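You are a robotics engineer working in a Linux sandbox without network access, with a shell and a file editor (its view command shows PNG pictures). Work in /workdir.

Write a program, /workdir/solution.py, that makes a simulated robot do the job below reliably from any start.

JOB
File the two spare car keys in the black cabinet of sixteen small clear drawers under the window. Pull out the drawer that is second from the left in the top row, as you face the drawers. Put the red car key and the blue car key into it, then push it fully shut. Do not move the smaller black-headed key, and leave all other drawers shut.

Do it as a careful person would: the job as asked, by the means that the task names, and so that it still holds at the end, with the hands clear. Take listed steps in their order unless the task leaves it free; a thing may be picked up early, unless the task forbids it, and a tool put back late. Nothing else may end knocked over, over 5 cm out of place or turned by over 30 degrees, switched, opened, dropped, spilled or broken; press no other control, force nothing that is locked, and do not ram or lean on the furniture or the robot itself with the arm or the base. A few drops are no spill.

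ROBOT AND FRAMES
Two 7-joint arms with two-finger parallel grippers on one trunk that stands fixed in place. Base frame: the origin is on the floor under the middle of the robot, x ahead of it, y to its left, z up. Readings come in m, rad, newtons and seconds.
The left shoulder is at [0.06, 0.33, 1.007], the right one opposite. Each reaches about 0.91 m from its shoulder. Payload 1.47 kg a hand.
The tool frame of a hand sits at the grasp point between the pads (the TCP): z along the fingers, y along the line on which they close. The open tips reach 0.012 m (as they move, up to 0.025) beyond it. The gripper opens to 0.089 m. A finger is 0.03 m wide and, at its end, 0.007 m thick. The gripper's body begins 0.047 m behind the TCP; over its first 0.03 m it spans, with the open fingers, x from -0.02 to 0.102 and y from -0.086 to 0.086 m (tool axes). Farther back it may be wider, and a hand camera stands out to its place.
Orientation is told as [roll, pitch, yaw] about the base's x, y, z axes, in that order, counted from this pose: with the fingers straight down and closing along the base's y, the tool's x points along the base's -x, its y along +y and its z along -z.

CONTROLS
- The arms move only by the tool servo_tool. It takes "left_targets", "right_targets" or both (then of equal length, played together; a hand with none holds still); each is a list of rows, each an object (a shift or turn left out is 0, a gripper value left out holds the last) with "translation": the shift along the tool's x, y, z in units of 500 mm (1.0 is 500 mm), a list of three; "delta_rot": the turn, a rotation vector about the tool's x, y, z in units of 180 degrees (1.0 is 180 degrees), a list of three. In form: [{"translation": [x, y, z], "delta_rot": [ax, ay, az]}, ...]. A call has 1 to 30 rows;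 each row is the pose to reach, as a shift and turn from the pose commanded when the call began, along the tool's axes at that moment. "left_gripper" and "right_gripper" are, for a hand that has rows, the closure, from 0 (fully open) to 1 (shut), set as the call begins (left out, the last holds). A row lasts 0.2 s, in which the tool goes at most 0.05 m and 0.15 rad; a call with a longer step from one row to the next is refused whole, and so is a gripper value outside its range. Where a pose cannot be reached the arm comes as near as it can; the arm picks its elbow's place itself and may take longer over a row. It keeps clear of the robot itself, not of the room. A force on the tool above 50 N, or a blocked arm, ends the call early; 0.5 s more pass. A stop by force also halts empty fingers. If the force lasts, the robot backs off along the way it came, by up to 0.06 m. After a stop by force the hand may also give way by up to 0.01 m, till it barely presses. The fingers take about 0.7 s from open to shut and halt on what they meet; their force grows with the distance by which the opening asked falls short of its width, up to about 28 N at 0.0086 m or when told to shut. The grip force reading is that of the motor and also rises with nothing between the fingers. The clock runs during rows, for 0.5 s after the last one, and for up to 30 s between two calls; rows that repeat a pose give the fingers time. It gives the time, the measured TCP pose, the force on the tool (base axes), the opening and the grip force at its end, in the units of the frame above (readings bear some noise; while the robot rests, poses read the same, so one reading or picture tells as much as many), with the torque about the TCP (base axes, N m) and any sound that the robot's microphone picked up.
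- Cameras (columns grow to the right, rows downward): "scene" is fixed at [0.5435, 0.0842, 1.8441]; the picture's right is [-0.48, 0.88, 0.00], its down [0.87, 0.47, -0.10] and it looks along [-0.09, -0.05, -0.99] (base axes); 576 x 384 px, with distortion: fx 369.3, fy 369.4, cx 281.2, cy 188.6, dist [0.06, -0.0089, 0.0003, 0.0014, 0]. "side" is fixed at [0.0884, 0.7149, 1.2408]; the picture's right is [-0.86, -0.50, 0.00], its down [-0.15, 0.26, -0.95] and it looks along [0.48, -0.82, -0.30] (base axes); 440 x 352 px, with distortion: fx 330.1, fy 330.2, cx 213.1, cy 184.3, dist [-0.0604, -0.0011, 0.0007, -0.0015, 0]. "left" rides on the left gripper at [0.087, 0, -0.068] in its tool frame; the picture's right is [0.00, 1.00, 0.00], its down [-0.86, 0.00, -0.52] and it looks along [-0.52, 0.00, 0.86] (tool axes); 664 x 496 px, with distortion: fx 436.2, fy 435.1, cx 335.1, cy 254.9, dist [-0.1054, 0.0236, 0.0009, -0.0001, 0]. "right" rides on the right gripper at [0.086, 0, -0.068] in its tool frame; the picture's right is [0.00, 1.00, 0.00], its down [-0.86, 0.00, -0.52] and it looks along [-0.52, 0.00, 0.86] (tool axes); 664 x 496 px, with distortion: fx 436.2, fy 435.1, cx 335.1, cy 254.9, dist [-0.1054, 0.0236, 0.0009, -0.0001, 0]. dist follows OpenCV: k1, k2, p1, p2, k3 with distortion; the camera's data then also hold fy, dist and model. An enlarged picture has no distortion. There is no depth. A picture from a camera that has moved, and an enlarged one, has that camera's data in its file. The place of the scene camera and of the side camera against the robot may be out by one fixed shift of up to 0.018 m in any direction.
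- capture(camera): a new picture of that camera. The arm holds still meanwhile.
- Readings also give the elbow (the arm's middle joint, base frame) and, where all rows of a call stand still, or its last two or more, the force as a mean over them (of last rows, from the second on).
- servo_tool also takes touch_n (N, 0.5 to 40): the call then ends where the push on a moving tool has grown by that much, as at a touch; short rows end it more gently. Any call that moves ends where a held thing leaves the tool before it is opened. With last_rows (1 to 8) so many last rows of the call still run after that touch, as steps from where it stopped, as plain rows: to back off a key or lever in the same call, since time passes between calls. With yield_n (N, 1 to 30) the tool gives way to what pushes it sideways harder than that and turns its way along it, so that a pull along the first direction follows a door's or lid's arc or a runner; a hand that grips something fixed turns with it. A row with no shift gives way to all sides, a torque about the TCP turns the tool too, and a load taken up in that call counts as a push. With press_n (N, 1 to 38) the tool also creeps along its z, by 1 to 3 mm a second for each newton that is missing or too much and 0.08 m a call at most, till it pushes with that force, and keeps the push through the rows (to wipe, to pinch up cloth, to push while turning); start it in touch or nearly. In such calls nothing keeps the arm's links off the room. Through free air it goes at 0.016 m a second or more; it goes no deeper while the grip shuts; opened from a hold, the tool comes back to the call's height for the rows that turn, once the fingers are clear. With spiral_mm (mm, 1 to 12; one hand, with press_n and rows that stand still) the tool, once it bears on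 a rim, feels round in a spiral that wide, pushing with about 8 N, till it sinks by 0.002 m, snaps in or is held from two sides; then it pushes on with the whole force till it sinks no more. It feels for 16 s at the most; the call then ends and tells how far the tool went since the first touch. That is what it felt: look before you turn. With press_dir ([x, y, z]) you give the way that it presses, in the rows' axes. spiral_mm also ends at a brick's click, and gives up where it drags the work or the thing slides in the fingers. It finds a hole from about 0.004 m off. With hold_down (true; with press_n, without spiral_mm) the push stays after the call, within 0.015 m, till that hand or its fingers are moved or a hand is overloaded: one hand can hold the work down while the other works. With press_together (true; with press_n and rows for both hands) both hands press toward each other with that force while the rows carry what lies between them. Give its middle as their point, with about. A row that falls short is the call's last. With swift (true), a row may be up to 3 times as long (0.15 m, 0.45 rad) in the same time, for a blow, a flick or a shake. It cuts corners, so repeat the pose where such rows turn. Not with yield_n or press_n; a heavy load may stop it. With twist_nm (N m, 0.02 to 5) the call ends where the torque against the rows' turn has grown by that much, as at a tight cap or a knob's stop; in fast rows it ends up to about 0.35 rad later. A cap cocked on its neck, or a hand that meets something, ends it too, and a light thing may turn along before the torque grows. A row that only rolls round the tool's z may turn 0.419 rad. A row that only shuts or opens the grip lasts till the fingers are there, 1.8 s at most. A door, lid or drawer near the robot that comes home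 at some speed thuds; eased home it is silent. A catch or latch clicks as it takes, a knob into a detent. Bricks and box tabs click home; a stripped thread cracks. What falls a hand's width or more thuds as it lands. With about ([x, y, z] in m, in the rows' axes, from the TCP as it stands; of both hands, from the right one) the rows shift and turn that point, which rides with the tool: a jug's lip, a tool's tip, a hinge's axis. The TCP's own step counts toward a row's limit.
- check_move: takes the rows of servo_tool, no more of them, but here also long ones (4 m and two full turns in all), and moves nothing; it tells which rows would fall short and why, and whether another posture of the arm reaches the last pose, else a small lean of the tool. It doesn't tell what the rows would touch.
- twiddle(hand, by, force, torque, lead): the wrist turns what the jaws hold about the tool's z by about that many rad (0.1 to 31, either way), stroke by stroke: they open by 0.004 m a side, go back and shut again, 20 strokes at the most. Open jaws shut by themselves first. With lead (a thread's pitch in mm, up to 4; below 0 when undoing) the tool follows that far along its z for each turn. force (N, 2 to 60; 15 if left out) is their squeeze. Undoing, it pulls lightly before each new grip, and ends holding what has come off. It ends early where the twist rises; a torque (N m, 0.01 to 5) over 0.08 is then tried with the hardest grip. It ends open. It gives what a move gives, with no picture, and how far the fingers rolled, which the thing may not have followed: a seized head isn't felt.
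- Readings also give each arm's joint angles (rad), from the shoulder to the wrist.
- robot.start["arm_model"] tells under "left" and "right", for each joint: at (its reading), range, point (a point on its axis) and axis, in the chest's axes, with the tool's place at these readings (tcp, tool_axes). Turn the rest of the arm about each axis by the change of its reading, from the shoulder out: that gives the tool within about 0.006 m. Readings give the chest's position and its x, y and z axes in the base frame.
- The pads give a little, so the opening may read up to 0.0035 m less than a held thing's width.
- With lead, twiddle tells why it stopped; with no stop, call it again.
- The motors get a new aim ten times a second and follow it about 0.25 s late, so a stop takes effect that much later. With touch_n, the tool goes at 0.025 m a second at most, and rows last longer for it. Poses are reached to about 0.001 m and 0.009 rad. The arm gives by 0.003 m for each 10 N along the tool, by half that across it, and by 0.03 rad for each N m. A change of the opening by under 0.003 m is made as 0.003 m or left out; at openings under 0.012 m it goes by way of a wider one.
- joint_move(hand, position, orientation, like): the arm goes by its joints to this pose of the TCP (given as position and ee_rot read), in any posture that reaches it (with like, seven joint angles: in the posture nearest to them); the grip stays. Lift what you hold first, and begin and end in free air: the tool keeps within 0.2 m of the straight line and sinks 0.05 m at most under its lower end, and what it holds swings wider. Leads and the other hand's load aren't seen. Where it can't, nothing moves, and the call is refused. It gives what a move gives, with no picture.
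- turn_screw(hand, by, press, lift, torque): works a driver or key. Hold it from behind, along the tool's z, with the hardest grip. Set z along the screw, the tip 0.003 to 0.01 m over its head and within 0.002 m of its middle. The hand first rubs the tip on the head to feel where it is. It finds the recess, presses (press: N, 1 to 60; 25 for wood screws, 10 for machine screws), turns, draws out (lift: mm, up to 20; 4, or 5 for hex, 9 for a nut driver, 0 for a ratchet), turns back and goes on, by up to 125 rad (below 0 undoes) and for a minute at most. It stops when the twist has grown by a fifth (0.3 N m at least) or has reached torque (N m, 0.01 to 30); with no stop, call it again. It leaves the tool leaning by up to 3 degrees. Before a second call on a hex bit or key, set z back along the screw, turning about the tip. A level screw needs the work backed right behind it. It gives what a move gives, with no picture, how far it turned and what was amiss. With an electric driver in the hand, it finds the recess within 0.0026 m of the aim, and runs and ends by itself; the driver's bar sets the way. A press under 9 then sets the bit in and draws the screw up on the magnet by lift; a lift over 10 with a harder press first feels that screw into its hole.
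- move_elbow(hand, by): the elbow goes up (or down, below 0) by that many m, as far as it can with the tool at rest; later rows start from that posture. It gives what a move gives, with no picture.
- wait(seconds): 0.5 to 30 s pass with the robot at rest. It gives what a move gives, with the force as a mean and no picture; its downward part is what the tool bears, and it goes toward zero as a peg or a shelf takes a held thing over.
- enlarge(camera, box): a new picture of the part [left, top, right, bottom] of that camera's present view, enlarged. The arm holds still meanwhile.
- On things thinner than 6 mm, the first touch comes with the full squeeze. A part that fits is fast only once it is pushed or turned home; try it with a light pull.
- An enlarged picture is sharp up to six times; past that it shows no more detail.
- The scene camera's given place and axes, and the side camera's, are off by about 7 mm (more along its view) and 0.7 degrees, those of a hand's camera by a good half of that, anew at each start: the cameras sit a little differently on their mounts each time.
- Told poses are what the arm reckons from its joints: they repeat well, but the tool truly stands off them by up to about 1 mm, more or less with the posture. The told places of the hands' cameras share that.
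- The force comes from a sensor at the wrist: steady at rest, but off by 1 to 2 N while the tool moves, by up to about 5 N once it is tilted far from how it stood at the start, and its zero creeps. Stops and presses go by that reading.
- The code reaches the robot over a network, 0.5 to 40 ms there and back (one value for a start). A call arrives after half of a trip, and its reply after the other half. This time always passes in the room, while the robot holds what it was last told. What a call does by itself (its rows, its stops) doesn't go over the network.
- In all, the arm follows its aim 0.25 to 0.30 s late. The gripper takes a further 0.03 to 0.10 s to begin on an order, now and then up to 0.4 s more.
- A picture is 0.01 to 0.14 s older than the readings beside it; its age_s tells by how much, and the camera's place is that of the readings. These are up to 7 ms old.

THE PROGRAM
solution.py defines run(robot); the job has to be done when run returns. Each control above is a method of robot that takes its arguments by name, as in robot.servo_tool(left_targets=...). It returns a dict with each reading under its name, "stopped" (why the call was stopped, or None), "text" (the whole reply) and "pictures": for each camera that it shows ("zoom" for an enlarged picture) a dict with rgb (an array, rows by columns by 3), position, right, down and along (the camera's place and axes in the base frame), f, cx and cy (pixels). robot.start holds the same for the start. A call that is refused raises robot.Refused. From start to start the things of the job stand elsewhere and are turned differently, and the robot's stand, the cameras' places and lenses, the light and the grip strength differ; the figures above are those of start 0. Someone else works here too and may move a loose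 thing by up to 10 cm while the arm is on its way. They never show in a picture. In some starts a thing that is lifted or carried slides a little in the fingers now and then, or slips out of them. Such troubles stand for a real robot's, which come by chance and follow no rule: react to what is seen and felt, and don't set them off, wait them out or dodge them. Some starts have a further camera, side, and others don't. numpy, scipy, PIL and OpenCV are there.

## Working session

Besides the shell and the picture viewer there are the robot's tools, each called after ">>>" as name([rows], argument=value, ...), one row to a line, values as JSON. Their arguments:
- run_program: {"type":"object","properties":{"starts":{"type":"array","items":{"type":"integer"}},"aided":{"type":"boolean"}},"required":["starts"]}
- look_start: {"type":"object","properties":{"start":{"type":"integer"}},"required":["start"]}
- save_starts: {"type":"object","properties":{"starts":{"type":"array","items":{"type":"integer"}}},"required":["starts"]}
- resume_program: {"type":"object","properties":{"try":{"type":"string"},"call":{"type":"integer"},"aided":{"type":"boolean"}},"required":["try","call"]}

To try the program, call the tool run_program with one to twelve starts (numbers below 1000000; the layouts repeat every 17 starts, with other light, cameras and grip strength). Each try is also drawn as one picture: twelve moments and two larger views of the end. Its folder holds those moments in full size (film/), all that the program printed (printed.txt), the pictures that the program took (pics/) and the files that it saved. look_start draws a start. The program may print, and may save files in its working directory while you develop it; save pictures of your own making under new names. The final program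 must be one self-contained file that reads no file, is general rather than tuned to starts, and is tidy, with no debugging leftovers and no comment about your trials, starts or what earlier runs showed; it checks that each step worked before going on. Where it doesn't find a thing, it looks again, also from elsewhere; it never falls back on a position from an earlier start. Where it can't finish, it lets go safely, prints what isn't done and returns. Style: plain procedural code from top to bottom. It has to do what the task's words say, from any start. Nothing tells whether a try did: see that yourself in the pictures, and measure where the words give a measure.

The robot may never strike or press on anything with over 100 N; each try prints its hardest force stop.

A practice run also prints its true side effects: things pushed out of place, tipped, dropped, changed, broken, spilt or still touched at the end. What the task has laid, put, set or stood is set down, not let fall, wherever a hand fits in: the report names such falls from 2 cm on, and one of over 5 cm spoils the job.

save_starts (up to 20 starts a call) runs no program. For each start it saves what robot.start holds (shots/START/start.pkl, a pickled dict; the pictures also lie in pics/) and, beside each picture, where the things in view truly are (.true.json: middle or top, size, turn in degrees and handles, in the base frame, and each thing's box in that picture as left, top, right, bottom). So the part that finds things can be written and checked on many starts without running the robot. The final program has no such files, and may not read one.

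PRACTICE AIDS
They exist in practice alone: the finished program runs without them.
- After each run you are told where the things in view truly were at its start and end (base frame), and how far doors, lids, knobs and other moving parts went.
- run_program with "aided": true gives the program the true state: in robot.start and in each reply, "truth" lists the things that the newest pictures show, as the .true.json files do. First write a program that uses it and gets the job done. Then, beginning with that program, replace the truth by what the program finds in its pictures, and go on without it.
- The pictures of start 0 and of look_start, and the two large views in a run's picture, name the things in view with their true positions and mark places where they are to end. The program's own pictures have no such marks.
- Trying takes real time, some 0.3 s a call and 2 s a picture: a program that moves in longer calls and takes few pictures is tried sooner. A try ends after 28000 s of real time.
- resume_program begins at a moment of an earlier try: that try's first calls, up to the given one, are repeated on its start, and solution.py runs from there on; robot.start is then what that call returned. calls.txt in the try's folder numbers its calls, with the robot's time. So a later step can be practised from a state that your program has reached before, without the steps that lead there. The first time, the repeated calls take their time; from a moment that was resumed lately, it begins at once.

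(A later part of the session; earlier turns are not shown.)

```bash
cd /workdir/dev; cat build.sh; cat p0_head.py p1_kin.py p2_cab.py
```

```text
cd /workdir/dev
cat p0_head.py p1_kin.py p2_cab.py p3_keys.py p4_move.py p5_plan.py p6_task.py $1 > ../solution.py
python3 -m pyflakes ../solution.py 2>/dev/null; python3 -c "compile(open('/workdir/solution.py').read(),'s','exec')"
"""Files the red and the blue car key in the top row's second drawer and shuts it.

Lengths are in metres. Places are in the cabinet's frame unless a name says otherwise: its origin
is the middle of the front's lower edge, x points into the cabinet, y to the left and z up.
"""
import itertools

import cv2
import numpy as np
from scipy import ndimage, optimize
from scipy.sparse import csgraph
from scipy.spatial.transform import Rotation

HANDS = ("left", "right")
COLOURS = ("red", "blue")
SIDE = {"left": 1.0, "right": -1.0}
UP = np.array([0.0, 0.0, 1.0])

# The cabinet and the furniture round it; a box is its lowest and its highest corner.
COLUMN, ROW = 0.0972, 0.0732
DIVIDER_DEPTH, SHELF_DEPTH, SHELF_Z = 0.0045, 0.001, 0.0035
DRAWER_Y = COLUMN / 2
TAB_Z, TAB_WIDTH, TAB_REACH, TAB_OPENING = 0.263, 0.057, 0.018, 0.069
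FLOOR_Z, RIM_Z, OVER_RIM = 0.231, 0.290, 0.026
DRAWER_INSIDE, TRAVEL = 0.083, 0.125
TABLE_HEIGHT, TABLE_DEPTH, TABLE_HALF = 0.71, 0.405, 0.235
CABINET = ((0.0, -0.2, 0.0), (0.165, 0.2, 0.302))
TABS = ((-TAB_REACH, -0.18, 0.04), (0.0, 0.18, 0.268))
OPEN_DRAWER = ((-TRAVEL - TAB_REACH, 0.002, 0.222), (0.0, 0.095, RIM_Z))
COOLER = ((-0.12, 0.30, -0.7), (0.25, 0.66, 0.3))
BOTTLE = ((-0.09, 0.33, 0.3), (0.25, 0.64, 0.8))
PLANT = ((-0.19, -0.7, 0.0), (0.13, -0.38, 0.42))
SILL = ((0.13, -0.8, 0.35), (0.4, 0.8, 1.5))

# The keys; their parts are boxes about the middle of the head, with x along the blade.
HEAD, HEAD_ROUNDING, BLADE_LENGTH = np.array([0.044, 0.032, 0.013]), 0.004, 0.036
CAR_PARTS = ((-HEAD / 2, HEAD / 2), ((0.022, -0.004, -0.0015), (0.058, 0.004, 0.0015)))
SMALL_HEAD, SMALL_LENGTH, SMALL_TOP = 0.025, 0.05, 0.005
SMALL_PARTS = (((-0.014, -0.014, -0.01), (0.014, 0.014, 0.0025)), ((0.0, -0.005, -0.01), (0.038, 0.005, 0.001)))

# The hand.
FULL_OPENING, FINGER_HALF = 0.0889, 0.015
CAMERA_PLACE = np.array([0.087, 0.0, -0.068])
CAMERA_AXES = np.array([[0.0, -0.856, -0.517], [1.0, 0.0, 0.0], [0.0, -0.517, 0.856]])
TOOL_AT_ZERO = np.diag([-1.0, 1.0, -1.0])
EASY_POSTURE = np.array([0.5, 0.1, 0.0, 1.5, 0.0, 1.4, 0.5])
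STRETCHED_ELBOW = 0.72

state = {}


class Trouble(Exception):
    """A step that cannot be finished."""


# ---------------------------------------------------------------- geometry and kinematics

def turn(axis, degrees):
    return Rotation.from_euler(axis, degrees, degrees=True).as_matrix()


def attitude(heading, tilt):
    """Tool axes with the camera toward the heading and the fingers swung that way by the tilt."""
    return turn("z", heading) @ turn("y", -tilt) @ np.diag([1.0, -1.0, -1.0])


def direction(degrees):
    return np.array([np.cos(np.radians(degrees)), np.sin(np.radians(degrees)), 0.0])


def wrapped(degrees):
    return (degrees + 180.0) % 360.0 - 180.0


def to_base(point, axes):
    return state["origin"] + state["axes"] @ point, state["axes"] @ axes


def read_pose(reading, hand):
    """The tool's pose in the base frame."""
    axes = Rotation.from_euler("xyz", reading[hand + "_ee_rot"]).as_matrix() @ TOOL_AT_ZERO
    return np.array(reading[hand + "_position"], float), axes


def tool_pose(hand):
    point, axes = read_pose(state["reading"], hand)
    return state["axes"].T @ (point - state["origin"]), state["axes"].T @ axes


def joints(hand):
    return np.array(state["reading"][hand + "_joint angles"], float)


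def forward(hand, postures):
    """Joint points, joint axes, tool place and tool axes for a stack of postures."""
    model = state["arms"][hand]
    rot = np.tile(state["axes"].T, (len(postures), 1, 1))
    shift = np.tile(state["axes"].T @ (state["chest"] - state["origin"]), (len(postures), 1))
    points, axes = [], []
    for j, (point, axis) in enumerate(zip(np.array(model["point"]), np.array(model["axis"]))):
        points.append(shift + rot @ point)
        axes.append(rot @ axis)
        rot = rot @ Rotation.from_rotvec(np.outer(postures[:, j] - model["at"][j], axis)).as_matrix()
        shift = points[-1] - rot @ point
    tool = shift + rot @ np.array(model["tcp"])
    return np.stack(points, 1), np.stack(axes, 1), tool, rot @ np.array(model["tool_axes"]).T


def inverse(hand, places, attitudes, seeds, relax=0.0, rounds=12):
    """Postures for a stack of poses, eased toward an elbow-up arm by relax, and which are usable."""
    low, high = np.array(state["arms"][hand]["range"]).T + [[0.15], [-0.15]]
    low[3] = STRETCHED_ELBOW
    pull = np.array([0.0, 0.3, 1.0, 0.0, 0.5, 0.3, 0.05])
    postures = np.array(seeds, float)
    for k in range(rounds + 1):
        points, axes, tool, tool_axes = forward(hand, postures)
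        twist = Rotation.from_matrix(attitudes @ tool_axes.transpose(0, 2, 1)).as_rotvec()
        error = np.hstack([places - tool, 0.3 * twist])
        if k == rounds:
            return postures, np.linalg.norm(error, axis=1) < 0.001
        slopes = np.concatenate([np.cross(axes, tool[:, None] - points), 0.3 * axes], 2)
        solver = slopes @ np.linalg.inv(slopes.transpose(0, 2, 1) @ slopes + 1e-4 * np.eye(6))
        drift = (relax if k < rounds - 6 else 0.0) * pull * (EASY_POSTURE - postures)
        error -= np.einsum("nji,nj->ni", slopes, drift)
        step = drift + np.einsum("nji,ni->nj", solver, error)
        step /= np.maximum(1.0, np.abs(step).max(1, keepdims=True) / 0.4)
        postures = np.clip(postures + step, low, high)


def postures_for(hand, places, attitudes):
    """Elbow-up postures for a stack of poses, and which are usable."""
    places, attitudes = np.array(places), np.array(attitudes)
    seeds = np.tile(EASY_POSTURE, (len(places), 1))
    headings = np.arctan2(attitudes[:, 0, 1], -attitudes[:, 1, 1])
    seeds[:, 6] = np.radians(wrapped(np.degrees(seeds[:, 6] + SIDE[hand] * headings)))
    return inverse(hand, places, attitudes, seeds, relax=0.4, rounds=40)


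def line(start, end, step=0.04, swing=0.13):
    """Poses along the straight way from one pose to another, without the first."""
    shift = end[0] - start[0]
    twist = Rotation.from_matrix(start[1].T @ end[1]).as_rotvec()
    count = max(1, int(np.ceil(max(np.linalg.norm(shift) / step, np.linalg.norm(twist) / swing))))
    return [(start[0] + shift * part, start[1] @ Rotation.from_rotvec(twist * part).as_matrix())
            for part in np.arange(1, count + 1) / count]


def follow(hand, posture, poses):
    """The postures that the arm passes on straight ways through the poses, or None."""
    _, _, tool, tool_axes = forward(hand, posture[None])
    passed = [posture]
    for start, end in zip([(tool[0], tool_axes[0])] + poses, poses):
        for place, axes in line(start, end, 0.03):
            found, usable = inverse(hand, place[None], axes[None], passed[-1][None], rounds=3)
            if not usable[0] or np.abs(found[0] - passed[-1]).max() > 0.5:
                return None
            passed.append(found[0])
    return np.array(passed)


# ---------------------------------------------------------------- clearance

def link_angle(opening):
    return np.arcsin((opening / 2 - 0.009) / 0.055)


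def tip_reach(opening):
    """How far the fingertips stand beyond the TCP at this opening."""
    return 0.055 * np.cos(link_angle(opening)) - 0.03


def grid(xs, ys, zs):
    return np.array(list(itertools.product(xs, ys, zs)), float)


def hand_points(opening):
    """Points on the outline of the fingers, knuckles, body and housings, in the tool's frame."""
    half, tip, knuckle = opening / 2, tip_reach(opening), link_angle(opening) + 0.55
    across = np.linspace(-FINGER_HALF, FINGER_HALF, 7)
    finger = np.vstack([
        grid(across, [half, half + 0.007], [tip, tip - 0.006]),
        grid(across, [half, half + 0.013], tip - np.array([0.012, 0.025, 0.04])),
        grid([-0.008, 0.008], [half + 0.02], [tip - 0.048]),
        grid([-0.008, 0.008], [half + 0.031], [tip - 0.057]),
        grid([-0.008, 0.008], [0.036 + 0.053 * np.sin(knuckle)], [0.053 * np.cos(knuckle) - 0.091])])
    wide = np.linspace(-0.055, 0.055, 5)
    return np.vstack([
        finger, finger * [1, -1, 1],
        grid([-0.025, 0.025], wide, [-0.047]),
        grid([-0.033, 0.033], wide, [-0.08, -0.11]),
        grid([-0.04, 0.04], wide, [-0.14, -0.17]),
        grid([-0.057], [-0.02, 0.02], [-0.084, -0.124]),
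        grid([0.05, 0.075, 0.101], [-0.013, 0.013], [-0.066, -0.105]),
        grid([0.115], [-0.013, 0.013], [-0.087])])


def room_boxes():
    return [CABINET, TABS, COOLER, BOTTLE, PLANT, SILL] + ([OPEN_DRAWER] if state["open"] else [])


def box_distance(points, boxes):
    low, high = np.array(boxes).transpose(1, 0, 2)
    outside = np.maximum(low - points[..., None, :], points[..., None, :] - high)
    return (np.linalg.norm(np.maximum(outside, 0), axis=-1) + np.minimum(outside.max(-1), 0)).min(-1)


def clearance(hand, postures, opening, boxes):
    """The least room that hand and arm leave to the boxes and the table in these postures."""
    points, axes, tool, tool_axes = forward(hand, postures)
    outline = tool[:, None] + hand_points(opening) @ tool_axes.transpose(0, 2, 1)
    above_fingers = outline[:, hand_points(opening)[:, 2] < -0.03]
    gaps = [box_distance(outline, boxes).min(), above_fingers[..., 2].min()]
    balls = [(tool - back * tool_axes[..., 2], 0.052) for back in (0.18, 0.22, 0.26, 0.29)]
    balls += [(points[:, 3] + part * (points[:, 4] - points[:, 3]), 0.08) for part in np.linspace(0, 1, 6)]
    for centres, radius in balls:
        gaps.append(min(box_distance(centres, boxes).min(), centres[:, 2].min()) - radius)
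    return min(gaps)


# ---------------------------------------------------------------- seeing the cabinet

def camera_of(picture, mount, origin, axes):
    """The picture with its camera's pose, corrected by the mount's error, in the given frame."""
    told = np.array([picture["right"], picture["down"], picture["along"]], float).T
    place = np.array(picture["position"], float) + told @ mount[:3]
    return dict(picture, place=axes.T @ (place - origin),
                axes=axes.T @ told @ Rotation.from_rotvec(mount[3:]).as_matrix())


def lens(view):
    matrix = np.array([[view["f"], 0, view["cx"]], [0, view.get("fy", view["f"]), view["cy"]], [0, 0, 1.0]])
    return matrix, np.array(view.get("dist", np.zeros(5)), float)


def project(view, points):
    """Pixels of the points; those behind the camera or far off its axis land outside the picture."""
    matrix, (k1, k2, p1, p2, k3) = lens(view)
    local = (points - view["place"]) @ view["axes"]
    depth = np.maximum(local[..., 2], 1e-3)
    x, y = local[..., 0] / depth, local[..., 1] / depth
    r2 = x * x + y * y
    scale = 1 + r2 * (k1 + r2 * (k2 + r2 * k3))
    u = matrix[0, 2] + matrix[0, 0] * (x * scale + 2 * p1 * x * y + p2 * (r2 + 2 * x * x))
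    v = matrix[1, 2] + matrix[1, 1] * (y * scale + p1 * (r2 + 2 * y * y) + 2 * p2 * x * y)
    return np.where((r2 < 2.0)[..., None], np.stack([u, v], -1), -100.0)


def sample(image, pixels):
    """The float image's values at the pixels, NaN outside it."""
    table = pixels.reshape(-1, pixels.shape[-2], 2).astype(np.float32)
    values = cv2.remap(image, table, None, cv2.INTER_LINEAR,
                       borderMode=cv2.BORDER_CONSTANT, borderValue=(np.nan,) * 3)
    return values.reshape(pixels.shape[:-1] + image.shape[2:])


def finger_mask(picture, opening):
    """The pixels that the hand's own fingers may cover."""
    view = dict(picture, place=CAMERA_PLACE, axes=CAMERA_AXES)
    mask = np.zeros(picture["rgb"].shape[:2], np.uint8)
    for side in (-1, 1):
        corners = grid([-0.021, 0.021], side * (opening / 2 + np.array([-0.005, 0.02])),
                       [tip_reach(opening) + 0.006, -0.035])
        cv2.fillConvexPoly(mask, cv2.convexHull(project(view, corners).astype(np.int32)), 1)
    return mask > 0


def brightness(picture):
    grey = cv2.GaussianBlur(picture["rgb"].astype(np.float32).mean(2), (0, 0), 0.7)
    grey[finger_mask(picture, FULL_OPENING)] = np.nan
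    return grey


def search_cabinet(picture, xs, ys, yaws):
    """The score, origin and yaw (base frame) at which a dark grid best matches the picture."""
    view = camera_of(picture, np.zeros(6), np.zeros(3), np.eye(3))
    shade = np.log(brightness(picture) + 15.0)
    pitch = COLUMN / 32
    lateral = np.arange(ys[0] - 70 * pitch, ys[1] + 70 * pitch, pitch)
    levels = np.array([[0.003 + ROW * row + d for d in (0.0, 0.014, 0.028, 0.058)] for row in range(5)])
    shifts = np.arange(70, len(lateral) - 70)
    best = (-np.inf, None, None)
    for x, yaw in itertools.product(xs, yaws):
        start = np.array([x, np.mean(ys), TABLE_HEIGHT])
        along = start + np.outer(lateral - np.mean(ys), direction(yaw + 90))
        strip = sample(shade, project(view, along + levels[..., None, None] * UP))
        faces = strip[:4, 1:].mean(1)
        upright = np.minimum(np.roll(faces, 4, 1), np.roll(faces, -4, 1)) - faces
        level = np.minimum(strip[:3, 3], strip[1:4, 1]) - strip[1:4, 0]
        level = np.vstack([level, strip[0, 1] - strip[0, 0], strip[3, 3] - strip[4, 0]])
        rims = [np.roll(faces, -4, 1) - faces, np.roll(faces, 4, 1) - faces]
        upright, level, *rims = [np.nan_to_num(np.clip(c, -0.35, 0.35)).sum(0) for c in [upright, level] + rims]
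        score = sum(upright[shifts + k] for k in (-32, 0, 32)) + rims[0][shifts - 64] + rims[1][shifts + 64]
        score = score + sum(level[shifts + k] for k in range(-56, 57, 16)) / 2
        if score.max() > best[0]:
            best = (score.max(), along[shifts[score.argmax()]], yaw)
    return best[0] / 14.0, best[1], best[2]


def grid_marks():
    """Middles of short pieces of the inner shelves and dividers, the way across each, and along it."""
    dividers = grid([0.0], COLUMN * np.arange(-1, 2), (ROW * np.arange(4)[:, None] + [0.018, 0.056]).ravel())
    shelves = grid([0.0], (COLUMN * np.arange(-2, 2)[:, None] + [0.018, 0.079]).ravel(), ROW * np.arange(1, 4))
    across = np.array([[0.0, 1.0, 0.0]] * len(dividers) + [UP] * len(shelves))
    middles = np.vstack([dividers + [DIVIDER_DEPTH, 0, 0], shelves + [SHELF_DEPTH, 0, SHELF_Z]])
    return middles, across, across[:, [0, 2, 1]]


def measure_grid(view):
    """Finds the dark bars near where the view expects them: their indices and sight rays."""
    middles, across, along = grid_marks()
    offsets = np.arange(-0.016, 0.0161, 0.0004)
    points = (middles[:, None, None] + np.linspace(-0.005, 0.005, 9)[:, None, None] * along[:, None, None]
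              + offsets[:, None] * across[:, None, None])
    profiles = sample(brightness(view), project(view, points)).mean(1)
    indices, found = [], []
    for index, profile in enumerate(profiles):
        if np.isnan(profile).any():
            continue
        dark = 25 + int(ndimage.uniform_filter1d(profile, 9)[25:-25].argmin())
        flank = min(profile[dark:dark + 25].max(), profile[dark - 24:dark].max())
        half = (flank + profile[dark]) / 2
        if flank < 1.25 * profile[dark] + 6:
            continue
        edges = []
        for way in (-1, 1):
            out = dark + way * int(np.argmax(profile[dark::way] > half))
            edges.append(offsets[out] - way * 0.0004 * (profile[out] - half) / (profile[out] - profile[out - way]))
        indices.append(index)
        found.append(middles[index] + np.mean(edges) * across[index])
    local = (np.array(found).reshape(-1, 3) - view["place"]) @ view["axes"]
    return np.array(indices, int), local / np.linalg.norm(local, axis=1, keepdims=True)


def fit_cabinet(shots):
    """Fits the cabinet's pose and both hand cameras' mounts to (hand, picture, origin, yaw) shots."""
    middles, across, along = grid_marks()

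    def views(values):
        mounts = dict(zip(HANDS, values[4:].reshape(2, 6)))
        return [camera_of(shot[1], mounts[shot[0]], values[:3], turn("z", np.degrees(values[3]))) for shot in shots]

    def misfit(values):
        parts = [(values[2:3] - TABLE_HEIGHT) / 0.002, values[4:] / np.tile([0.004] * 2 + [0.007] * 4, 2)]
        for view, (indices, rays) in zip(views(values), seen):
            normals = np.cross(middles[indices] - view["place"], along[indices])
            normals /= np.linalg.norm(normals, axis=1, keepdims=True)
            parts.append(np.sum(normals * (rays @ view["axes"].T), 1) * view["f"])
        return np.concatenate(parts)

    seen = [measure_grid(camera_of(picture, np.zeros(6), origin, turn("z", yaw))) for _, picture, origin, yaw in shots]
    values = np.concatenate([shots[-1][2], [np.radians(shots[-1][3])], np.zeros(12)])
    for _ in range(3):
        values = optimize.least_squares(misfit, values, loss="soft_l1", x_scale=0.005).x
        seen = [measure_grid(view) for view in views(values)]
    agreeing = np.sum(np.abs(misfit(values)[13:]) < 1.5) / (len(shots) * len(middles))
    return values[:3], turn("z", np.degrees(values[3])), dict(zip(HANDS, values[4:].reshape(2, 6))), agreeing
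```

```bash
cd /workdir/dev; cat p3_keys.py p4_move.py
```

```text
# ---------------------------------------------------------------- seeing the keys

def tint(rgb, colour):
    """How strongly each pixel shows the colour, from about 0 to 1."""
    red, green, blue = cv2.GaussianBlur(rgb.astype(np.float32), (0, 0), 0.6).transpose(2, 0, 1)
    if colour == "red":
        return (red - green - np.abs(green - blue)) / (red + 20.0)
    return (blue - 0.6 * red - 0.4 * green) / (blue + 15.0)


def outlines(view, colour, hidden):
    """The rims of the patches of this colour: sight slopes, and which of them border on hidden pixels."""
    strength = np.where(hidden, -1.0, tint(view["rgb"], colour))
    labels, count = ndimage.label(ndimage.binary_opening(strength > 0.36, iterations=2))
    areas = ndimage.sum(labels > 0, labels, np.arange(1, count + 1))
    blind = ndimage.binary_dilation(hidden, iterations=2, border_value=1)
    found = []
    for label in 1 + np.argsort(-areas)[:5]:
        core = labels == label
        near = ndimage.binary_dilation(core, iterations=5)
        around = near & ~ndimage.binary_dilation(core, iterations=3) & ~hidden
        level = (np.median(strength[core]) + np.percentile(strength[around], 70)) / 2 if around.any() else 0.36
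        patch = (strength > level) & near
        rims, _ = cv2.findContours(patch.astype(np.uint8), cv2.RETR_EXTERNAL, cv2.CHAIN_APPROX_NONE)
        if rims:
            rim = max(rims, key=cv2.contourArea)
            slopes = cv2.undistortPoints(rim.astype(np.float64), *lens(view))[:, 0]
            found.append((slopes, blind[rim[:, 0, 1], rim[:, 0, 0]]))
    return found


def fit_head(view, outline, pose_of, guesses):
    """Fits a car key's head to an outline; gives the best values for pose_of and the misfit in metres."""
    slopes, blind = outline
    ways = np.array([direction(angle)[:2] for angle in range(0, 360, 10)])
    extents = slopes @ ways.T
    clear = ~blind[extents.argmax(0)]
    if clear.sum() < 14:
        return guesses[0], np.inf
    ways, extents = ways[clear], extents.max(0)[clear]
    corners = grid([-1, 1], [-1, 1], [-1, 1]) * (HEAD / 2 - HEAD_ROUNDING)

    def misfit(values):
        centre, axes = pose_of(values)
        local = (centre + corners @ axes.T - view["place"]) @ view["axes"]
        depth = np.maximum(local[:, 2:], 0.01)
        return (((local[:, :2] @ ways.T + HEAD_ROUNDING) / depth).max(0) - extents) * depth.mean()

    fits = [optimize.least_squares(misfit, guess, loss="soft_l1", f_scale=0.001, x_scale="jac", max_nfev=30)
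            for guess in guesses]
    best = min(fits, key=lambda fit: fit.cost)
    return best.x, np.sqrt(np.mean(best.fun ** 2))


def ground_point(view, slope, height):
    ray = view["axes"] @ np.append(slope, 1.0)
    return view["place"] + ray * (height - view["place"][2]) / min(ray[2], -1e-3)


def blade_contrast(view, centre, axes, start, length):
    """How far a narrow strip along the axes' x stands out from both its flanks, or NaN if out of sight."""
    points = grid(np.linspace(start + 0.004, start + length - 0.003, 8), [-0.0095, -0.002, 0.0, 0.002, 0.0095], [0.0])
    colours = np.log(sample(view["colours"], project(view, centre + points @ axes.T)).reshape(8, 5, 3) + 10.0)
    steps = np.median(colours[:, 1:4], 1, keepdims=True) - colours[:, [0, 4]]
    contrast = (0.5 * np.abs(steps.mean(2)) + np.abs(steps[..., 2] - steps[..., 0])).min(1)
    return np.nanmedian(contrast) if np.isfinite(contrast).sum() >= 3 else np.nan


def find_small_key(view):
    """The black key's head and the yaw of its blade, or None."""
    step = 0.001
    xs, ys = np.arange(-TABLE_DEPTH, -0.002, step), np.arange(-TABLE_HALF, TABLE_HALF, step)
    plane = np.stack(np.broadcast_arrays(xs[:, None], ys, SMALL_TOP), -1)
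    colours = sample(view["colours"], project(view, plane))
    shade = colours.max(2)
    if np.isfinite(shade).sum() < 2000:
        return None
    filled = np.where(np.isfinite(shade), shade, np.nanmedian(shade)).astype(np.uint8)
    dark = (filled < 0.55 * cv2.medianBlur(filled, 91)) & ~(colours[..., 2] > 1.5 * colours[..., 0] + 12)
    dark = cv2.morphologyEx(dark.astype(np.uint8), cv2.MORPH_OPEN, cv2.getStructuringElement(cv2.MORPH_ELLIPSE, (13, 13)))
    yaws = np.arange(0, 360, 5)
    ring = np.array([direction(yaw) for yaw in yaws])
    found = []
    for rim in cv2.findContours(dark, cv2.RETR_EXTERNAL, cv2.CHAIN_APPROX_NONE)[0]:
        (column, row), size, _ = cv2.minAreaRect(rim)
        if np.abs(np.array(size) * step - SMALL_HEAD).max() > 0.008:
            continue
        centre = np.array([xs[0] + row * step, ys[0] + column * step, SMALL_TOP / 2])
        inside, outside = [np.median(sample(view["colours"], project(view, centre + radius * ring)).max(1))
                           for radius in (0.008, 0.021)]
        blades = np.array([blade_contrast(view, centre, turn("z", yaw), 0.017, 0.02) for yaw in yaws])
        blades = np.nan_to_num(2 * blades + np.roll(blades, 1) + np.roll(blades, -1)) / 4
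        if inside < 0.55 * outside and blades.max() > 0.12:
            found.append({"centre": centre, "yaw": float(yaws[blades.argmax()]), "contrast": blades.max()})
    return max(found, key=lambda key: key["contrast"], default=None)


def find_car_key(view, colour, small_key, height=0.0):
    """The head of the car key that lies at this height and the yaw of its blade, or None."""
    def lying(values):
        return np.array([values[0], values[1], height + HEAD[2] / 2]), turn("z", values[2])

    fits = []
    for outline in outlines(view, colour, view["hidden"]):
        spot = ground_point(view, outline[0].mean(0), height + HEAD[2] / 2)
        if -TABLE_DEPTH - 0.02 < spot[0] < 0.2 and -0.72 < spot[1] < TABLE_HALF + 0.02:
            fits.append(fit_head(view, outline, lying, [[spot[0], spot[1], yaw] for yaw in (0, 60, 120)]))
    if not fits or min(misfit for _, misfit in fits) > 0.0035:
        return None
    values, misfit = min(fits, key=lambda fit: fit[1])
    centre = lying(values)[0]
    ends = []
    for yaw in values[2] + np.array([0.0, 180.0]):
        contrasts = [blade_contrast(view, centre, turn("z", yaw + d), HEAD[0] / 2, BLADE_LENGTH) for d in (-4, 0, 4)]
        contrast = np.nan_to_num(contrasts, nan=0.06).max()
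        middle = centre + direction(yaw) * (HEAD[0] + BLADE_LENGTH) / 2
        if small_key is not None and key_distance(middle[None], small_key, SMALL_PARTS)[0] < 0.005:
            contrast = 0.06
        ends.append((contrast, yaw))
    return {"centre": centre, "yaw": wrapped(max(ends)[1]), "misfit": misfit, "ends": [e[0] for e in ends]}


def key_distance(points, key, parts):
    """The points' distances from the head and blade of a lying key."""
    return box_distance((points - key["centre"]) @ turn("z", key["yaw"]), parts)


def prepared(view, opening):
    """The view with the fingers masked out."""
    hidden = finger_mask(view, opening)
    colours = view["rgb"].astype(np.float32)
    colours[hidden] = np.nan
    return dict(view, hidden=hidden, colours=colours)


def seat_error(view, colour, in_hand):
    """How far a held head's end, the one away from the camera, shows from where it was gripped."""
    centre, axes = in_hand
    along = np.arange(-0.015, 0.045, 0.001)
    lines = centre + grid(-np.sign(axes[0, 0]) * along, [-0.009, 0.009], [HEAD[2] / 2]) @ axes.T
    strength = np.nan_to_num(sample(tint(view["rgb"], colour), project(view, lines))).reshape(-1, 2).min(1)
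    if strength.max() < 0.12:
        return np.inf
    labels, _ = ndimage.label(strength > 0.5 * strength.max())
    return abs(along[labels == labels[strength.argmax()]][-1] - (HEAD[0] - 0.006) / 2)


# ---------------------------------------------------------------- moving and looking

def command(name, **arguments):
    state["reading"] = getattr(state["robot"], name)(**arguments)
    return state["reading"]["stopped"]


def opening_of(hand):
    return state["reading"][hand + "_grip_width"]


def glide(hand, poses, step=0.04, settle=0, **options):
    """Moves the tool straight through the poses; gives the reason if it was stopped."""
    ahead = [pose for leg in zip([tool_pose(hand)] + poses, poses) for pose in line(*leg, step)]
    ahead += ahead[-1:] * settle
    while ahead:
        place, axes = tool_pose(hand)
        rows = [{"translation": (axes.T @ (point - place) / 0.5).tolist(),
                 "delta_rot": (Rotation.from_matrix(axes.T @ goal).as_rotvec() / np.pi).tolist()}
                for point, goal in ahead[:30]]
        stopped = command("servo_tool", **{hand + "_targets": rows}, **options)
        if stopped:
            return stopped
        ahead = ahead[30:]
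    return None


def shift(hand, offset, **options):
    place, axes = tool_pose(hand)
    return glide(hand, [(place + offset, axes)], **options)


def set_opening(hand, opening):
    closure = float(np.clip(1.0 - opening / FULL_OPENING, 0.0, 1.0))
    command("servo_tool", **{hand + "_targets": [{"translation": [0.0, 0.0, 0.0]}] * 2, hand + "_gripper": closure})


def swing_is_clear(hand, start, end):
    postures = np.linspace(start, end, 25)
    boxes = room_boxes()
    needed = min(0.03, clearance(hand, postures[[0, -1]], FULL_OPENING, boxes) - 0.003)
    return clearance(hand, postures, FULL_OPENING, boxes) > needed and forward(hand, postures)[2][:, 2].min() > 0.04


def swing(hand, posture):
    """Goes to the posture by the joints; tells whether the arm got there."""
    _, _, tool, tool_axes = forward(hand, posture[None])
    place, axes = to_base(tool[0], tool_axes[0])
    try:
        stopped = command("joint_move", hand=hand, position=place.tolist(), like=posture.tolist(),
                          orientation=Rotation.from_matrix(axes @ TOOL_AT_ZERO).as_euler("xyz").tolist())
    except state["robot"].Refused:
        return False
    return not stopped


def rest_posture(hand, x, y, z, tilt):
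    """The posture for a pose beside the robot, given in the base frame with y outward."""
    place = state["axes"].T @ (np.array([x, SIDE[hand] * y, z]) - state["origin"])
    return postures_for(hand, [place], [state["axes"].T @ attitude(0, tilt)])[0][0]


def stations(hand, ends):
    """Postures that a way may go by: drawn back from both its ends, and beside the robot."""
    offsets = np.array([[-0.05, 0.0, 0.0], [-0.11, 0.0, 0.0], [-0.2, 0.0, 0.03], [-0.15, 0.0, 0.15], [0.0, 0.0, 0.08],
                        [-0.05, 0.0, 0.2], [-0.05, 0.12, 0.05], [-0.05, -0.12, 0.05]])
    _, _, tools, tool_axes = forward(hand, ends)
    postures, usable = inverse(hand, (tools[:, None] + offsets).reshape(-1, 3), np.repeat(tool_axes, len(offsets), 0),
                               np.repeat(ends, len(offsets), 0))
    beside = [rest_posture(hand, *pose) for pose in ((0.36, 0.16, 1.12, 20), (0.3, 0.2, 1.25, 10), (0.4, 0.1, 0.98, 30))]
    return [posture for posture in list(postures[usable]) + beside
            if clearance(hand, posture[None], FULL_OPENING, room_boxes()) > 0.02]


def shortest_way(hand, nodes, lengths, start):
    """The nodes after start on the shortest clear way to node 0, or None; strikes out blocked swings."""
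    while True:
        distances, toward = csgraph.dijkstra(lengths, indices=0, return_predecessors=True)
        if np.isinf(distances[start]):
            return None
        way = [start]
        while way[-1] != 0:
            way.append(toward[way[-1]])
        blocked = [(a, b) for a, b in zip(way, way[1:]) if not swing_is_clear(hand, nodes[a], nodes[b])]
        if not blocked:
            return way[1:]
        for a, b in blocked:
            lengths[a, b] = lengths[b, a] = np.inf


def travel(hand, posture):
    """Takes the empty hand to the posture by clear swings; tells whether it got there."""
    ends = np.array([posture, joints(hand)])
    nodes = np.array(list(ends) + stations(hand, ends))
    lengths = np.abs(nodes[:, None] - nodes).max(2) + 0.5
    here = 1
    while here != 0:
        way = shortest_way(hand, nodes, lengths, here)
        if way is None:
            return False
        if swing(hand, nodes[way[0]]):
            here = way[0]
        else:
            lengths[here, way[0]] = lengths[way[0], here] = np.inf
            nodes[here] = joints(hand)
    return True


def park(hand):
    if state["parked"][hand]:
        return
    if not travel(hand, rest_posture(hand, 0.25, 0.42, 1.2, 0)):
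        raise Trouble("the %s arm finds no clear way to its side" % hand)
    state["parked"][hand] = True


def reach(hand, pose, posture=None):
    """Brings the empty hand to the pose with the other arm out of the way; tells whether it got there."""
    if posture is None:
        postures, usable = postures_for(hand, [pose[0]], [pose[1]])
        if not usable[0] or clearance(hand, postures, FULL_OPENING, room_boxes()) < 0.015:
            return False
        posture = postures[0]
    park(HANDS[1 - HANDS.index(hand)])
    state["parked"][hand] = False
    return travel(hand, posture)


def take_picture(hand):
    command("wait", seconds=0.5)
    return state["robot"].capture(camera=hand)["pictures"][hand]


def look(hand):
    view = camera_of(take_picture(hand), state["mounts"][hand], state["origin"], state["axes"])
    return prepared(view, opening_of(hand))


def viewpoint(target, heading, dip, distance):
    """The tool pose whose camera looks at the target from this distance, dipped below level."""
    axes = attitude(heading, 121 - dip)
    return np.array(target) - axes @ (CAMERA_PLACE + distance * CAMERA_AXES[:, 2]), axes


def locate_cabinet():
    """Finds the cabinet in the hands' pictures, then fits it and both cameras from close by."""
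    pictures = [state["robot"].start["pictures"][hand] for hand in HANDS]
    wide = np.arange(0.5, 1.05, 0.006), (-0.4, 0.4), np.arange(-15, 16, 3)
    for lateral in (0.12, 0.0, 0.25):
        score, origin, yaw = max((search_cabinet(picture, *wide) for picture in pictures), key=lambda hit: hit[0])
        if score > 0.35:
            state.update(origin=origin, axes=turn("z", yaw))
            if fit_from_close_by():
                return
        pictures = []
        for hand in HANDS:
            park(HANDS[1 - HANDS.index(hand)])
            state["parked"][hand] = False
            if travel(hand, rest_posture(hand, 0.38, lateral, 1.18, 60)):
                pictures.append(take_picture(hand))
        if not pictures:
            break
    raise Trouble("the cabinet was not found")


def fit_from_close_by():
    shots = []
    for hand in HANDS:
        pictures = []
        for heading, dip in ((25, 52), (12, 56), (0, 50), (-25, 56)):
            if (heading != 12 or not pictures) and reach(hand, viewpoint((0, 0, 0.11), SIDE[hand] * heading, dip, 0.43)):
                pictures.append(take_picture(hand))
        if len(pictures) < 2:
            return False
        x, y, _ = state["origin"]
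        yaw = np.degrees(np.arctan2(state["axes"][1, 0], state["axes"][0, 0]))
        near = x + np.arange(-0.036, 0.037, 0.003), (y - 0.14, y + 0.14), yaw + np.arange(-4.5, 4.6, 1.5)
        hits = [search_cabinet(picture, *near) for picture in pictures]
        _, origin, yaw = max(hits, key=lambda hit: hit[0])
        state.update(origin=origin, axes=turn("z", yaw))
        first = state["robot"].start["pictures"][hand]
        pictures.append(first)
        hits.append(search_cabinet(first, near[0], origin[1] + np.array([-0.03, 0.03]), near[2]))
        shots += [(hand, picture, *hit[1:]) for picture, hit in zip(pictures, hits)
                  if hit[0] > 0.3 and np.linalg.norm(hit[1] - origin) < 0.04]
    if min(sum(shot[0] == hand for shot in shots) for hand in HANDS) < 2:
        return False
    origin, axes, mounts, agreeing = fit_cabinet(shots)
    if agreeing > 0.55:
        state.update(origin=origin, axes=axes, mounts=mounts)
    return agreeing > 0.55


def note_keys(view):
    """Records the keys that lie on the table in this view; gives the car keys' colours."""
    state["small"] = find_small_key(view) or state["small"]
    found = {colour: find_car_key(view, colour, state["small"]) for colour in COLOURS if colour not in state["filed"]}
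    state["keys"].update({colour: key for colour, key in found.items() if key})
    return [colour for colour, key in found.items() if key]


def seek(colour):
    """Looks over the table from one place after another until the key is seen."""
    sights = (((-0.27, 0.0, 0), 0, 88, 0.5), ((-0.31, 0.13, 0), 0, 90, 0.42), ((-0.31, -0.13, 0), 0, 90, 0.42),
              ((-0.1, 0.0, 0), 0, 55, 0.36), ((-0.1, 0.13, 0), 0, 70, 0.42), ((-0.1, -0.13, 0), 0, 70, 0.42),
              ((-0.28, -0.42, 0), 0, 88, 0.5), ((-0.2, 0.0, 0), 0, 80, 0.6))
    state["keys"].pop(colour, None)
    for sight in sights:
        for hand in sorted(HANDS, key=lambda hand: state["parked"][hand]):
            if reach(hand, viewpoint(*sight)):
                set_opening(hand, FULL_OPENING)
                if colour in note_keys(look(hand)):
                    return True
                break
    return False
```

```bash
cd /workdir/dev; cat p5_plan.py
```

```text
# ---------------------------------------------------------------- planning a grasp

def pose_by_corner(corner, axes, opening, edge):
    """The tool pose that puts the fingertips' edge on the camera's side (1) or the other (-1) at a point."""
    return corner - axes @ [edge * FINGER_HALF, 0.0, tip_reach(opening)], axes


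def raised(pose, height):
    return pose[0] + height * UP, pose[1]


def hovering(pose):
    return pose[0] + 0.025 * UP - 0.07 * pose[1][:, 2], pose[1]


def make_grasp(key, offset, tilt, height, spare):
    """A grasp of the head by its sides (offset 0 or 180) or by its ends beside the blade (90 or 270)."""
    heading = wrapped(key["yaw"] + offset)
    by_ends = offset % 180 != 0
    width = HEAD[0] if by_ends else HEAD[1]
    behind = 0.013 if by_ends else FINGER_HALF * max(0.0, 1.0 - tilt / 40.0)
    corner = key["centre"] * [1, 1, 0] - behind * direction(heading) + height * UP
    pose = pose_by_corner(corner, attitude(heading, tilt), width, -1)
    in_hand = (pose[1].T @ (key["centre"] - pose[0]), pose[1].T @ turn("z", key["yaw"]))
    return {"recipe": (offset, tilt, height, spare), "pose": pose, "heading": heading, "tilt": tilt,
            "width": width, "opening": width + spare, "in_hand": in_hand}


def key_outline(in_hand):
    """Corner points of a held car key in the tool's frame."""
    corners = np.vstack([grid(*np.array(part).T) for part in CAR_PARTS])
    return in_hand[0] + corners @ in_hand[1].T


def other_keys(colour):
    """The keys on the table besides this one, each with its parts."""
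    others = [(key, CAR_PARTS) for name, key in state["keys"].items() if name != colour]
    return others + ([(state["small"], SMALL_PARTS)] if state["small"] else [])


def neighbour_gap(grasp, colour):
    """The room that the fingers leave to the other keys while they come down and close."""
    points = np.vstack([hand_points(opening) for opening in np.linspace(grasp["width"], grasp["opening"], 4)])
    points = grasp["pose"][0] + points @ grasp["pose"][1].T
    return min([key_distance(points, *other).min() for other in other_keys(colour)] + [1.0])


def grasp_choices(key, colour, offsets, tilts, best_tilt):
    """The grasps that fit between the other keys and the furniture, the best first."""
    choices = []
    for offset, tilt, height, spare in itertools.product(offsets, tilts, (0.0025, 0.0065), (0.024, 0.014)):
        by_ends = offset % 180 != 0
        if abs(wrapped(key["yaw"] + offset)) > 125 or (by_ends and (tilt < 45 or height > 0.003)):
            continue
        grasp = make_grasp(key, offset, tilt, height, spare)
        gap = neighbour_gap(grasp, colour)
        room = box_distance(grasp["pose"][0] + hand_points(grasp["opening"]) @ grasp["pose"][1].T, room_boxes()).min()
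        if gap > 0.001 and room > 0.005:
            cost = (abs(tilt - best_tilt) / 15 + abs(grasp["heading"]) / 90 + 3 * by_ends + 300 * height - 30 * spare
                    + 1500 * max(0.0, 0.005 - gap) + 300 * max(0.0, 0.02 - room))
            choices.append((cost, grasp))
    return [grasp for _, grasp in sorted(choices, key=lambda choice: choice[0])]


def path_is_clear(hand, posture, poses, grasp, margin):
    """Tells whether the arm can follow the poses with the key held and keep the margin."""
    passed = follow(hand, posture, poses)
    if passed is None or clearance(hand, passed, grasp["opening"], room_boxes()) < margin:
        return False
    _, _, tools, tool_axes = forward(hand, passed)
    carried = tools[:, None] + key_outline(grasp["in_hand"]) @ tool_axes.transpose(0, 2, 1)
    lifted = carried[carried[..., 2].min(1) > 0.02]
    return not lifted.size or box_distance(lifted, room_boxes()).min() > margin - 0.002


def lift_path(grasp):
    """Up from the grasp, and first out from under the tabs where the key lies close to them."""
    place, axes = grasp["pose"]
    foremost = (place + key_outline(grasp["in_hand"]) @ axes.T)[:, 0].max()
    back = np.array([-max(0.004, foremost + TAB_REACH + 0.012), 0.0, 0.0])
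    return [(place + [-0.004, 0.0, 0.016], axes), (place + back + 0.022 * UP, axes), (place + back + 0.05 * UP, axes)]


def way_down(hand, pose, opening):
    """The postures in which this hand comes down from hovering to the pose, or None."""
    hover = hovering(pose)
    if any(hand == tried and np.linalg.norm(hover[0] - place) < 0.008 for tried, place in state["unreached"]):
        return None
    postures, usable = postures_for(hand, [hover[0]], [hover[1]])
    if not usable[0] or clearance(hand, postures, FULL_OPENING, room_boxes()) < 0.012:
        return None
    down = follow(hand, postures[0], [raised(pose, 0.02), pose])
    return down if down is not None and clearance(hand, down, opening, room_boxes()) > 0.005 else None


def approach_posture(hand, grasp):
    """The posture from which this hand can go down to the grasp and lift the key, or None."""
    down = way_down(hand, grasp["pose"], grasp["opening"])
    return down[0] if down is not None and path_is_clear(hand, down[-1], lift_path(grasp), grasp, 0.005) else None


def filing_axes(grasp):
    """The tool's axes in the drawer: the key as level as the hand's reach and the drawer's walls allow."""
    return attitude(0, np.clip(grasp["tilt"], state["filing_tilt"], max(state["filing_tilt"], 28)))


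def over_drawer(grasp):
    """The pose that holds the key above the rim, in the middle of the drawer's opening."""
    axes = filing_axes(grasp)
    tips = grid([-FINGER_HALF, FINGER_HALF], [0], [tip_reach(HEAD[1])])
    load = np.vstack([key_outline(grasp["in_hand"]), tips]) @ axes.T
    x = -(state["pulled"] if state["pulled"] > 0.1 else TRAVEL) / 2 - (load[:, 0].min() + load[:, 0].max()) / 2
    return np.array([x, state["drawer_y"], RIM_Z + OVER_RIM - load[:, 2].min()]), axes


def carry_path(grasp, spot):
    """From the lifted key low over the table to the spot, up from there and over the drawer's rim."""
    lifted, (goal, axes) = lift_path(grasp)[-1], over_drawer(grasp)
    return [lifted, (np.append(spot, lifted[0][2] + 0.02), axes), (np.append(spot, goal[2]), axes), (goal, axes)]


def exposure(grasp, poses, colour):
    """A cost for the way's length and for taking the key over another one or near the table's edges."""
    passed = np.array([place + axes @ grasp["in_hand"][0] for leg in zip(poses, poses[1:])
                       for place, axes in line(*leg, 0.02, 0.3)])
    below = passed[box_distance(passed * [1, 1, 0] + (RIM_Z - 0.01) * UP, [OPEN_DRAWER]) > 0] * [1, 1, 0]
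    to_edge = np.minimum(below[:, 0] + TABLE_DEPTH, TABLE_HALF - np.abs(below[:, 1]))
    cost = 0.1 * len(passed) + np.clip(1 - to_edge / 0.12, 0, 1).sum()
    for key, parts in other_keys(colour):
        cost += (3 if parts is SMALL_PARTS else 0.5) * np.clip(1 - key_distance(below, key, parts) / 0.08, 0, 1).sum()
    return cost


def lowering_path(grasp, at_back):
    """From over the rim down to the drawer's floor, at its back or its front as far as the hand fits."""
    start, axes = over_drawer(grasp)
    front, back = -state["pulled"] + 0.003, -state["pulled"] + 0.146
    walls = [((front - TAB_REACH, -1, FLOOR_Z), (front, 1, RIM_Z + 0.002)), ((back, -1, FLOOR_Z), (0.2, 1, RIM_Z)),
             ((0.0, -1, RIM_Z - 0.004), (0.2, 1, CABINET[1][2] + 0.002))]
    outline = np.vstack([key_outline(grasp["in_hand"]), hand_points(HEAD[1])])
    entered = (start - (OVER_RIM + 0.02) * UP, axes)
    paths = []
    for ahead in np.arange(-0.02, 0.046, 0.003)[::-1 if at_back else 1]:
        end = start + [ahead, 0.0, FLOOR_Z - RIM_Z - OVER_RIM]
        poses = [entered, (end + 0.026 * UP, axes), (end, axes)]
        places = np.array([pose[0] for leg in zip(poses, poses[1:]) for pose in line(*leg, 0.005)])
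        gap = box_distance(places[:, None] + outline @ axes.T, walls).min()
        paths.append((-min(gap, 0.007), len(paths), poses))
    return min(paths)[2]


def plan_filing(key, colour):
    """A grasp with which the filing hand takes the key straight into the open drawer, or None."""
    hand, tilt = state["filer"], state["filing_tilt"]
    spots = grid([-0.17, -0.21, -0.26, -0.3], DRAWER_Y + np.array([-0.17, -0.13, -0.07, 0.0, 0.07, 0.13]), [0.0])[:, :2]
    was_open, state["open"] = state["open"], True
    try:
        for grasp in grasp_choices(key, colour, (0, 180), [tilt + d for d in (-8, 0, 8, 15)], tilt + 2)[:12]:
            posture = approach_posture(hand, grasp) if abs(grasp["heading"]) < 100 else None
            if posture is None:
                continue
            for spot in sorted(spots, key=lambda spot: exposure(grasp, carry_path(grasp, spot), colour)):
                if path_is_clear(hand, posture, carry_path(grasp, spot), dict(grasp, opening=grasp["width"]), 0.014):
                    return dict(grasp, hand=hand, posture=posture, spot=spot)
        return None
    finally:
        state["open"] = was_open


def free_spots(colour):
    """Places on the table, well away from its edges, the drawer and the other keys, the best first."""
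    spots = grid([-0.23, -0.27, -0.31], np.linspace(-0.14, 0.14, 9), [HEAD[2] / 2])
    gaps = np.min([key_distance(spots, *other) for other in other_keys(colour)] + [np.ones(len(spots))], 0)
    cost = np.linalg.norm(spots - [-0.26, DRAWER_Y, 0.0], axis=1) + 3 * np.maximum(0.0, 0.11 - gaps)
    return [spots[index] for index in np.argsort(cost) if gaps[index] > 0.07]


def set_down_pose(in_hand, target):
    axes = turn("z", target["yaw"]) @ in_hand[1].T
    return target["centre"] - axes @ in_hand[0], axes


def plan_move(key, colour):
    """A grasp and a free spot from which the key can then be filed, or None."""
    targets = [{"centre": spot, "yaw": yaw} for spot in free_spots(colour)[:4] for yaw in (0, -25, 25, -50, 50)]
    targets = list(itertools.islice((target for target in targets if plan_filing(target, colour)), 8))
    hands = sorted(HANDS, key=lambda hand: hand != state["filer"])
    for grasp in grasp_choices(key, colour, (0, 90, 180, 270), (0, 10, 20, 30, 38, 45, 50, 55, 60, 65), 20):
        for hand in hands:
            posture = approach_posture(hand, grasp)
            if posture is None:
                continue
            ways = [dict(target, yaw=target["yaw"] + flip) for target in targets for flip in (0, 180)]
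            for target in sorted(ways, key=lambda way: abs(wrapped(way["yaw"] + grasp["recipe"][0])) // 45):
                pose = set_down_pose(grasp["in_hand"], target)
                if abs(wrapped(target["yaw"] + grasp["recipe"][0])) < 100 and \
                        path_is_clear(hand, posture, move_path(lift_path(grasp)[-1], pose) + [pose], grasp, 0.01):
                    return dict(grasp, hand=hand, posture=posture, target=target)
    return None


def move_path(start, pose):
    """From a lifted pose away from the cabinet and over to just above the other."""
    back = np.array([min(start[0][0], -0.17 - state["open"] * 0.08), start[0][1], start[0][2]])
    return [start, (back, start[1]), raised(pose, 0.05), raised(pose, 0.012)]


def plan_drag(key, colour):
    """A way to draw a key that no grasp fits into the open, with the shut fingertips on its head, or None."""
    body = key["centre"] + grid(np.linspace(-0.022, 0.058, 9), [-0.016, 0.0, 0.016], [0.0]) @ turn("z", key["yaw"]).T
    for away in (180, 215, 145, 250, 110):
        offset = 0.06 * direction(away)
        swept = body + np.linspace(0, 1, 13)[:, None, None] * offset
        gaps = np.min([key_distance(swept, *other).min(1) for other in other_keys(colour)] + [np.ones(13)], 0)
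        x, y, _ = key["centre"] + offset
        if x < 0.06 - TABLE_DEPTH or abs(y) > TABLE_HALF - 0.04 or gaps[1:].min() < min(gaps[0], 0.015):
            continue
        for tilt, heading, hand in itertools.product((45, 55, 61, 66), (0, -20, 20), HANDS):
            pose = pose_by_corner(key["centre"] + [-0.004, 0.0, HEAD[2] / 2], attitude(heading, tilt), 0.0, -1)
            down = way_down(hand, pose, 0.0)
            passed = None if down is None else follow(hand, down[-1], [(pose[0] + offset, pose[1])])
            if passed is not None and clearance(hand, passed, 0.0, room_boxes()) > 0.005:
                return {"hand": hand, "posture": down[0], "pose": pose, "offset": offset}
    return None


def choose_filer():
    """Picks the hand that reaches into the open drawer most upright, and its tilt."""
    for tilt in range(12, 52, 2):
        places = [[-0.043, DRAWER_Y, RIM_Z + 0.05]]
        fits = [(postures_for(hand, places, [attitude(0, tilt)]), hand) for hand in HANDS]
        bends = [(postures[0, 3], hand) for (postures, usable), hand in fits if usable[0]]
        if bends and max(bends)[0] > STRETCHED_ELBOW + 0.05:
            state.update(filer=max(bends)[1], filing_tilt=tilt)
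            return
    raise Trouble("the drawer is out of reach")
```

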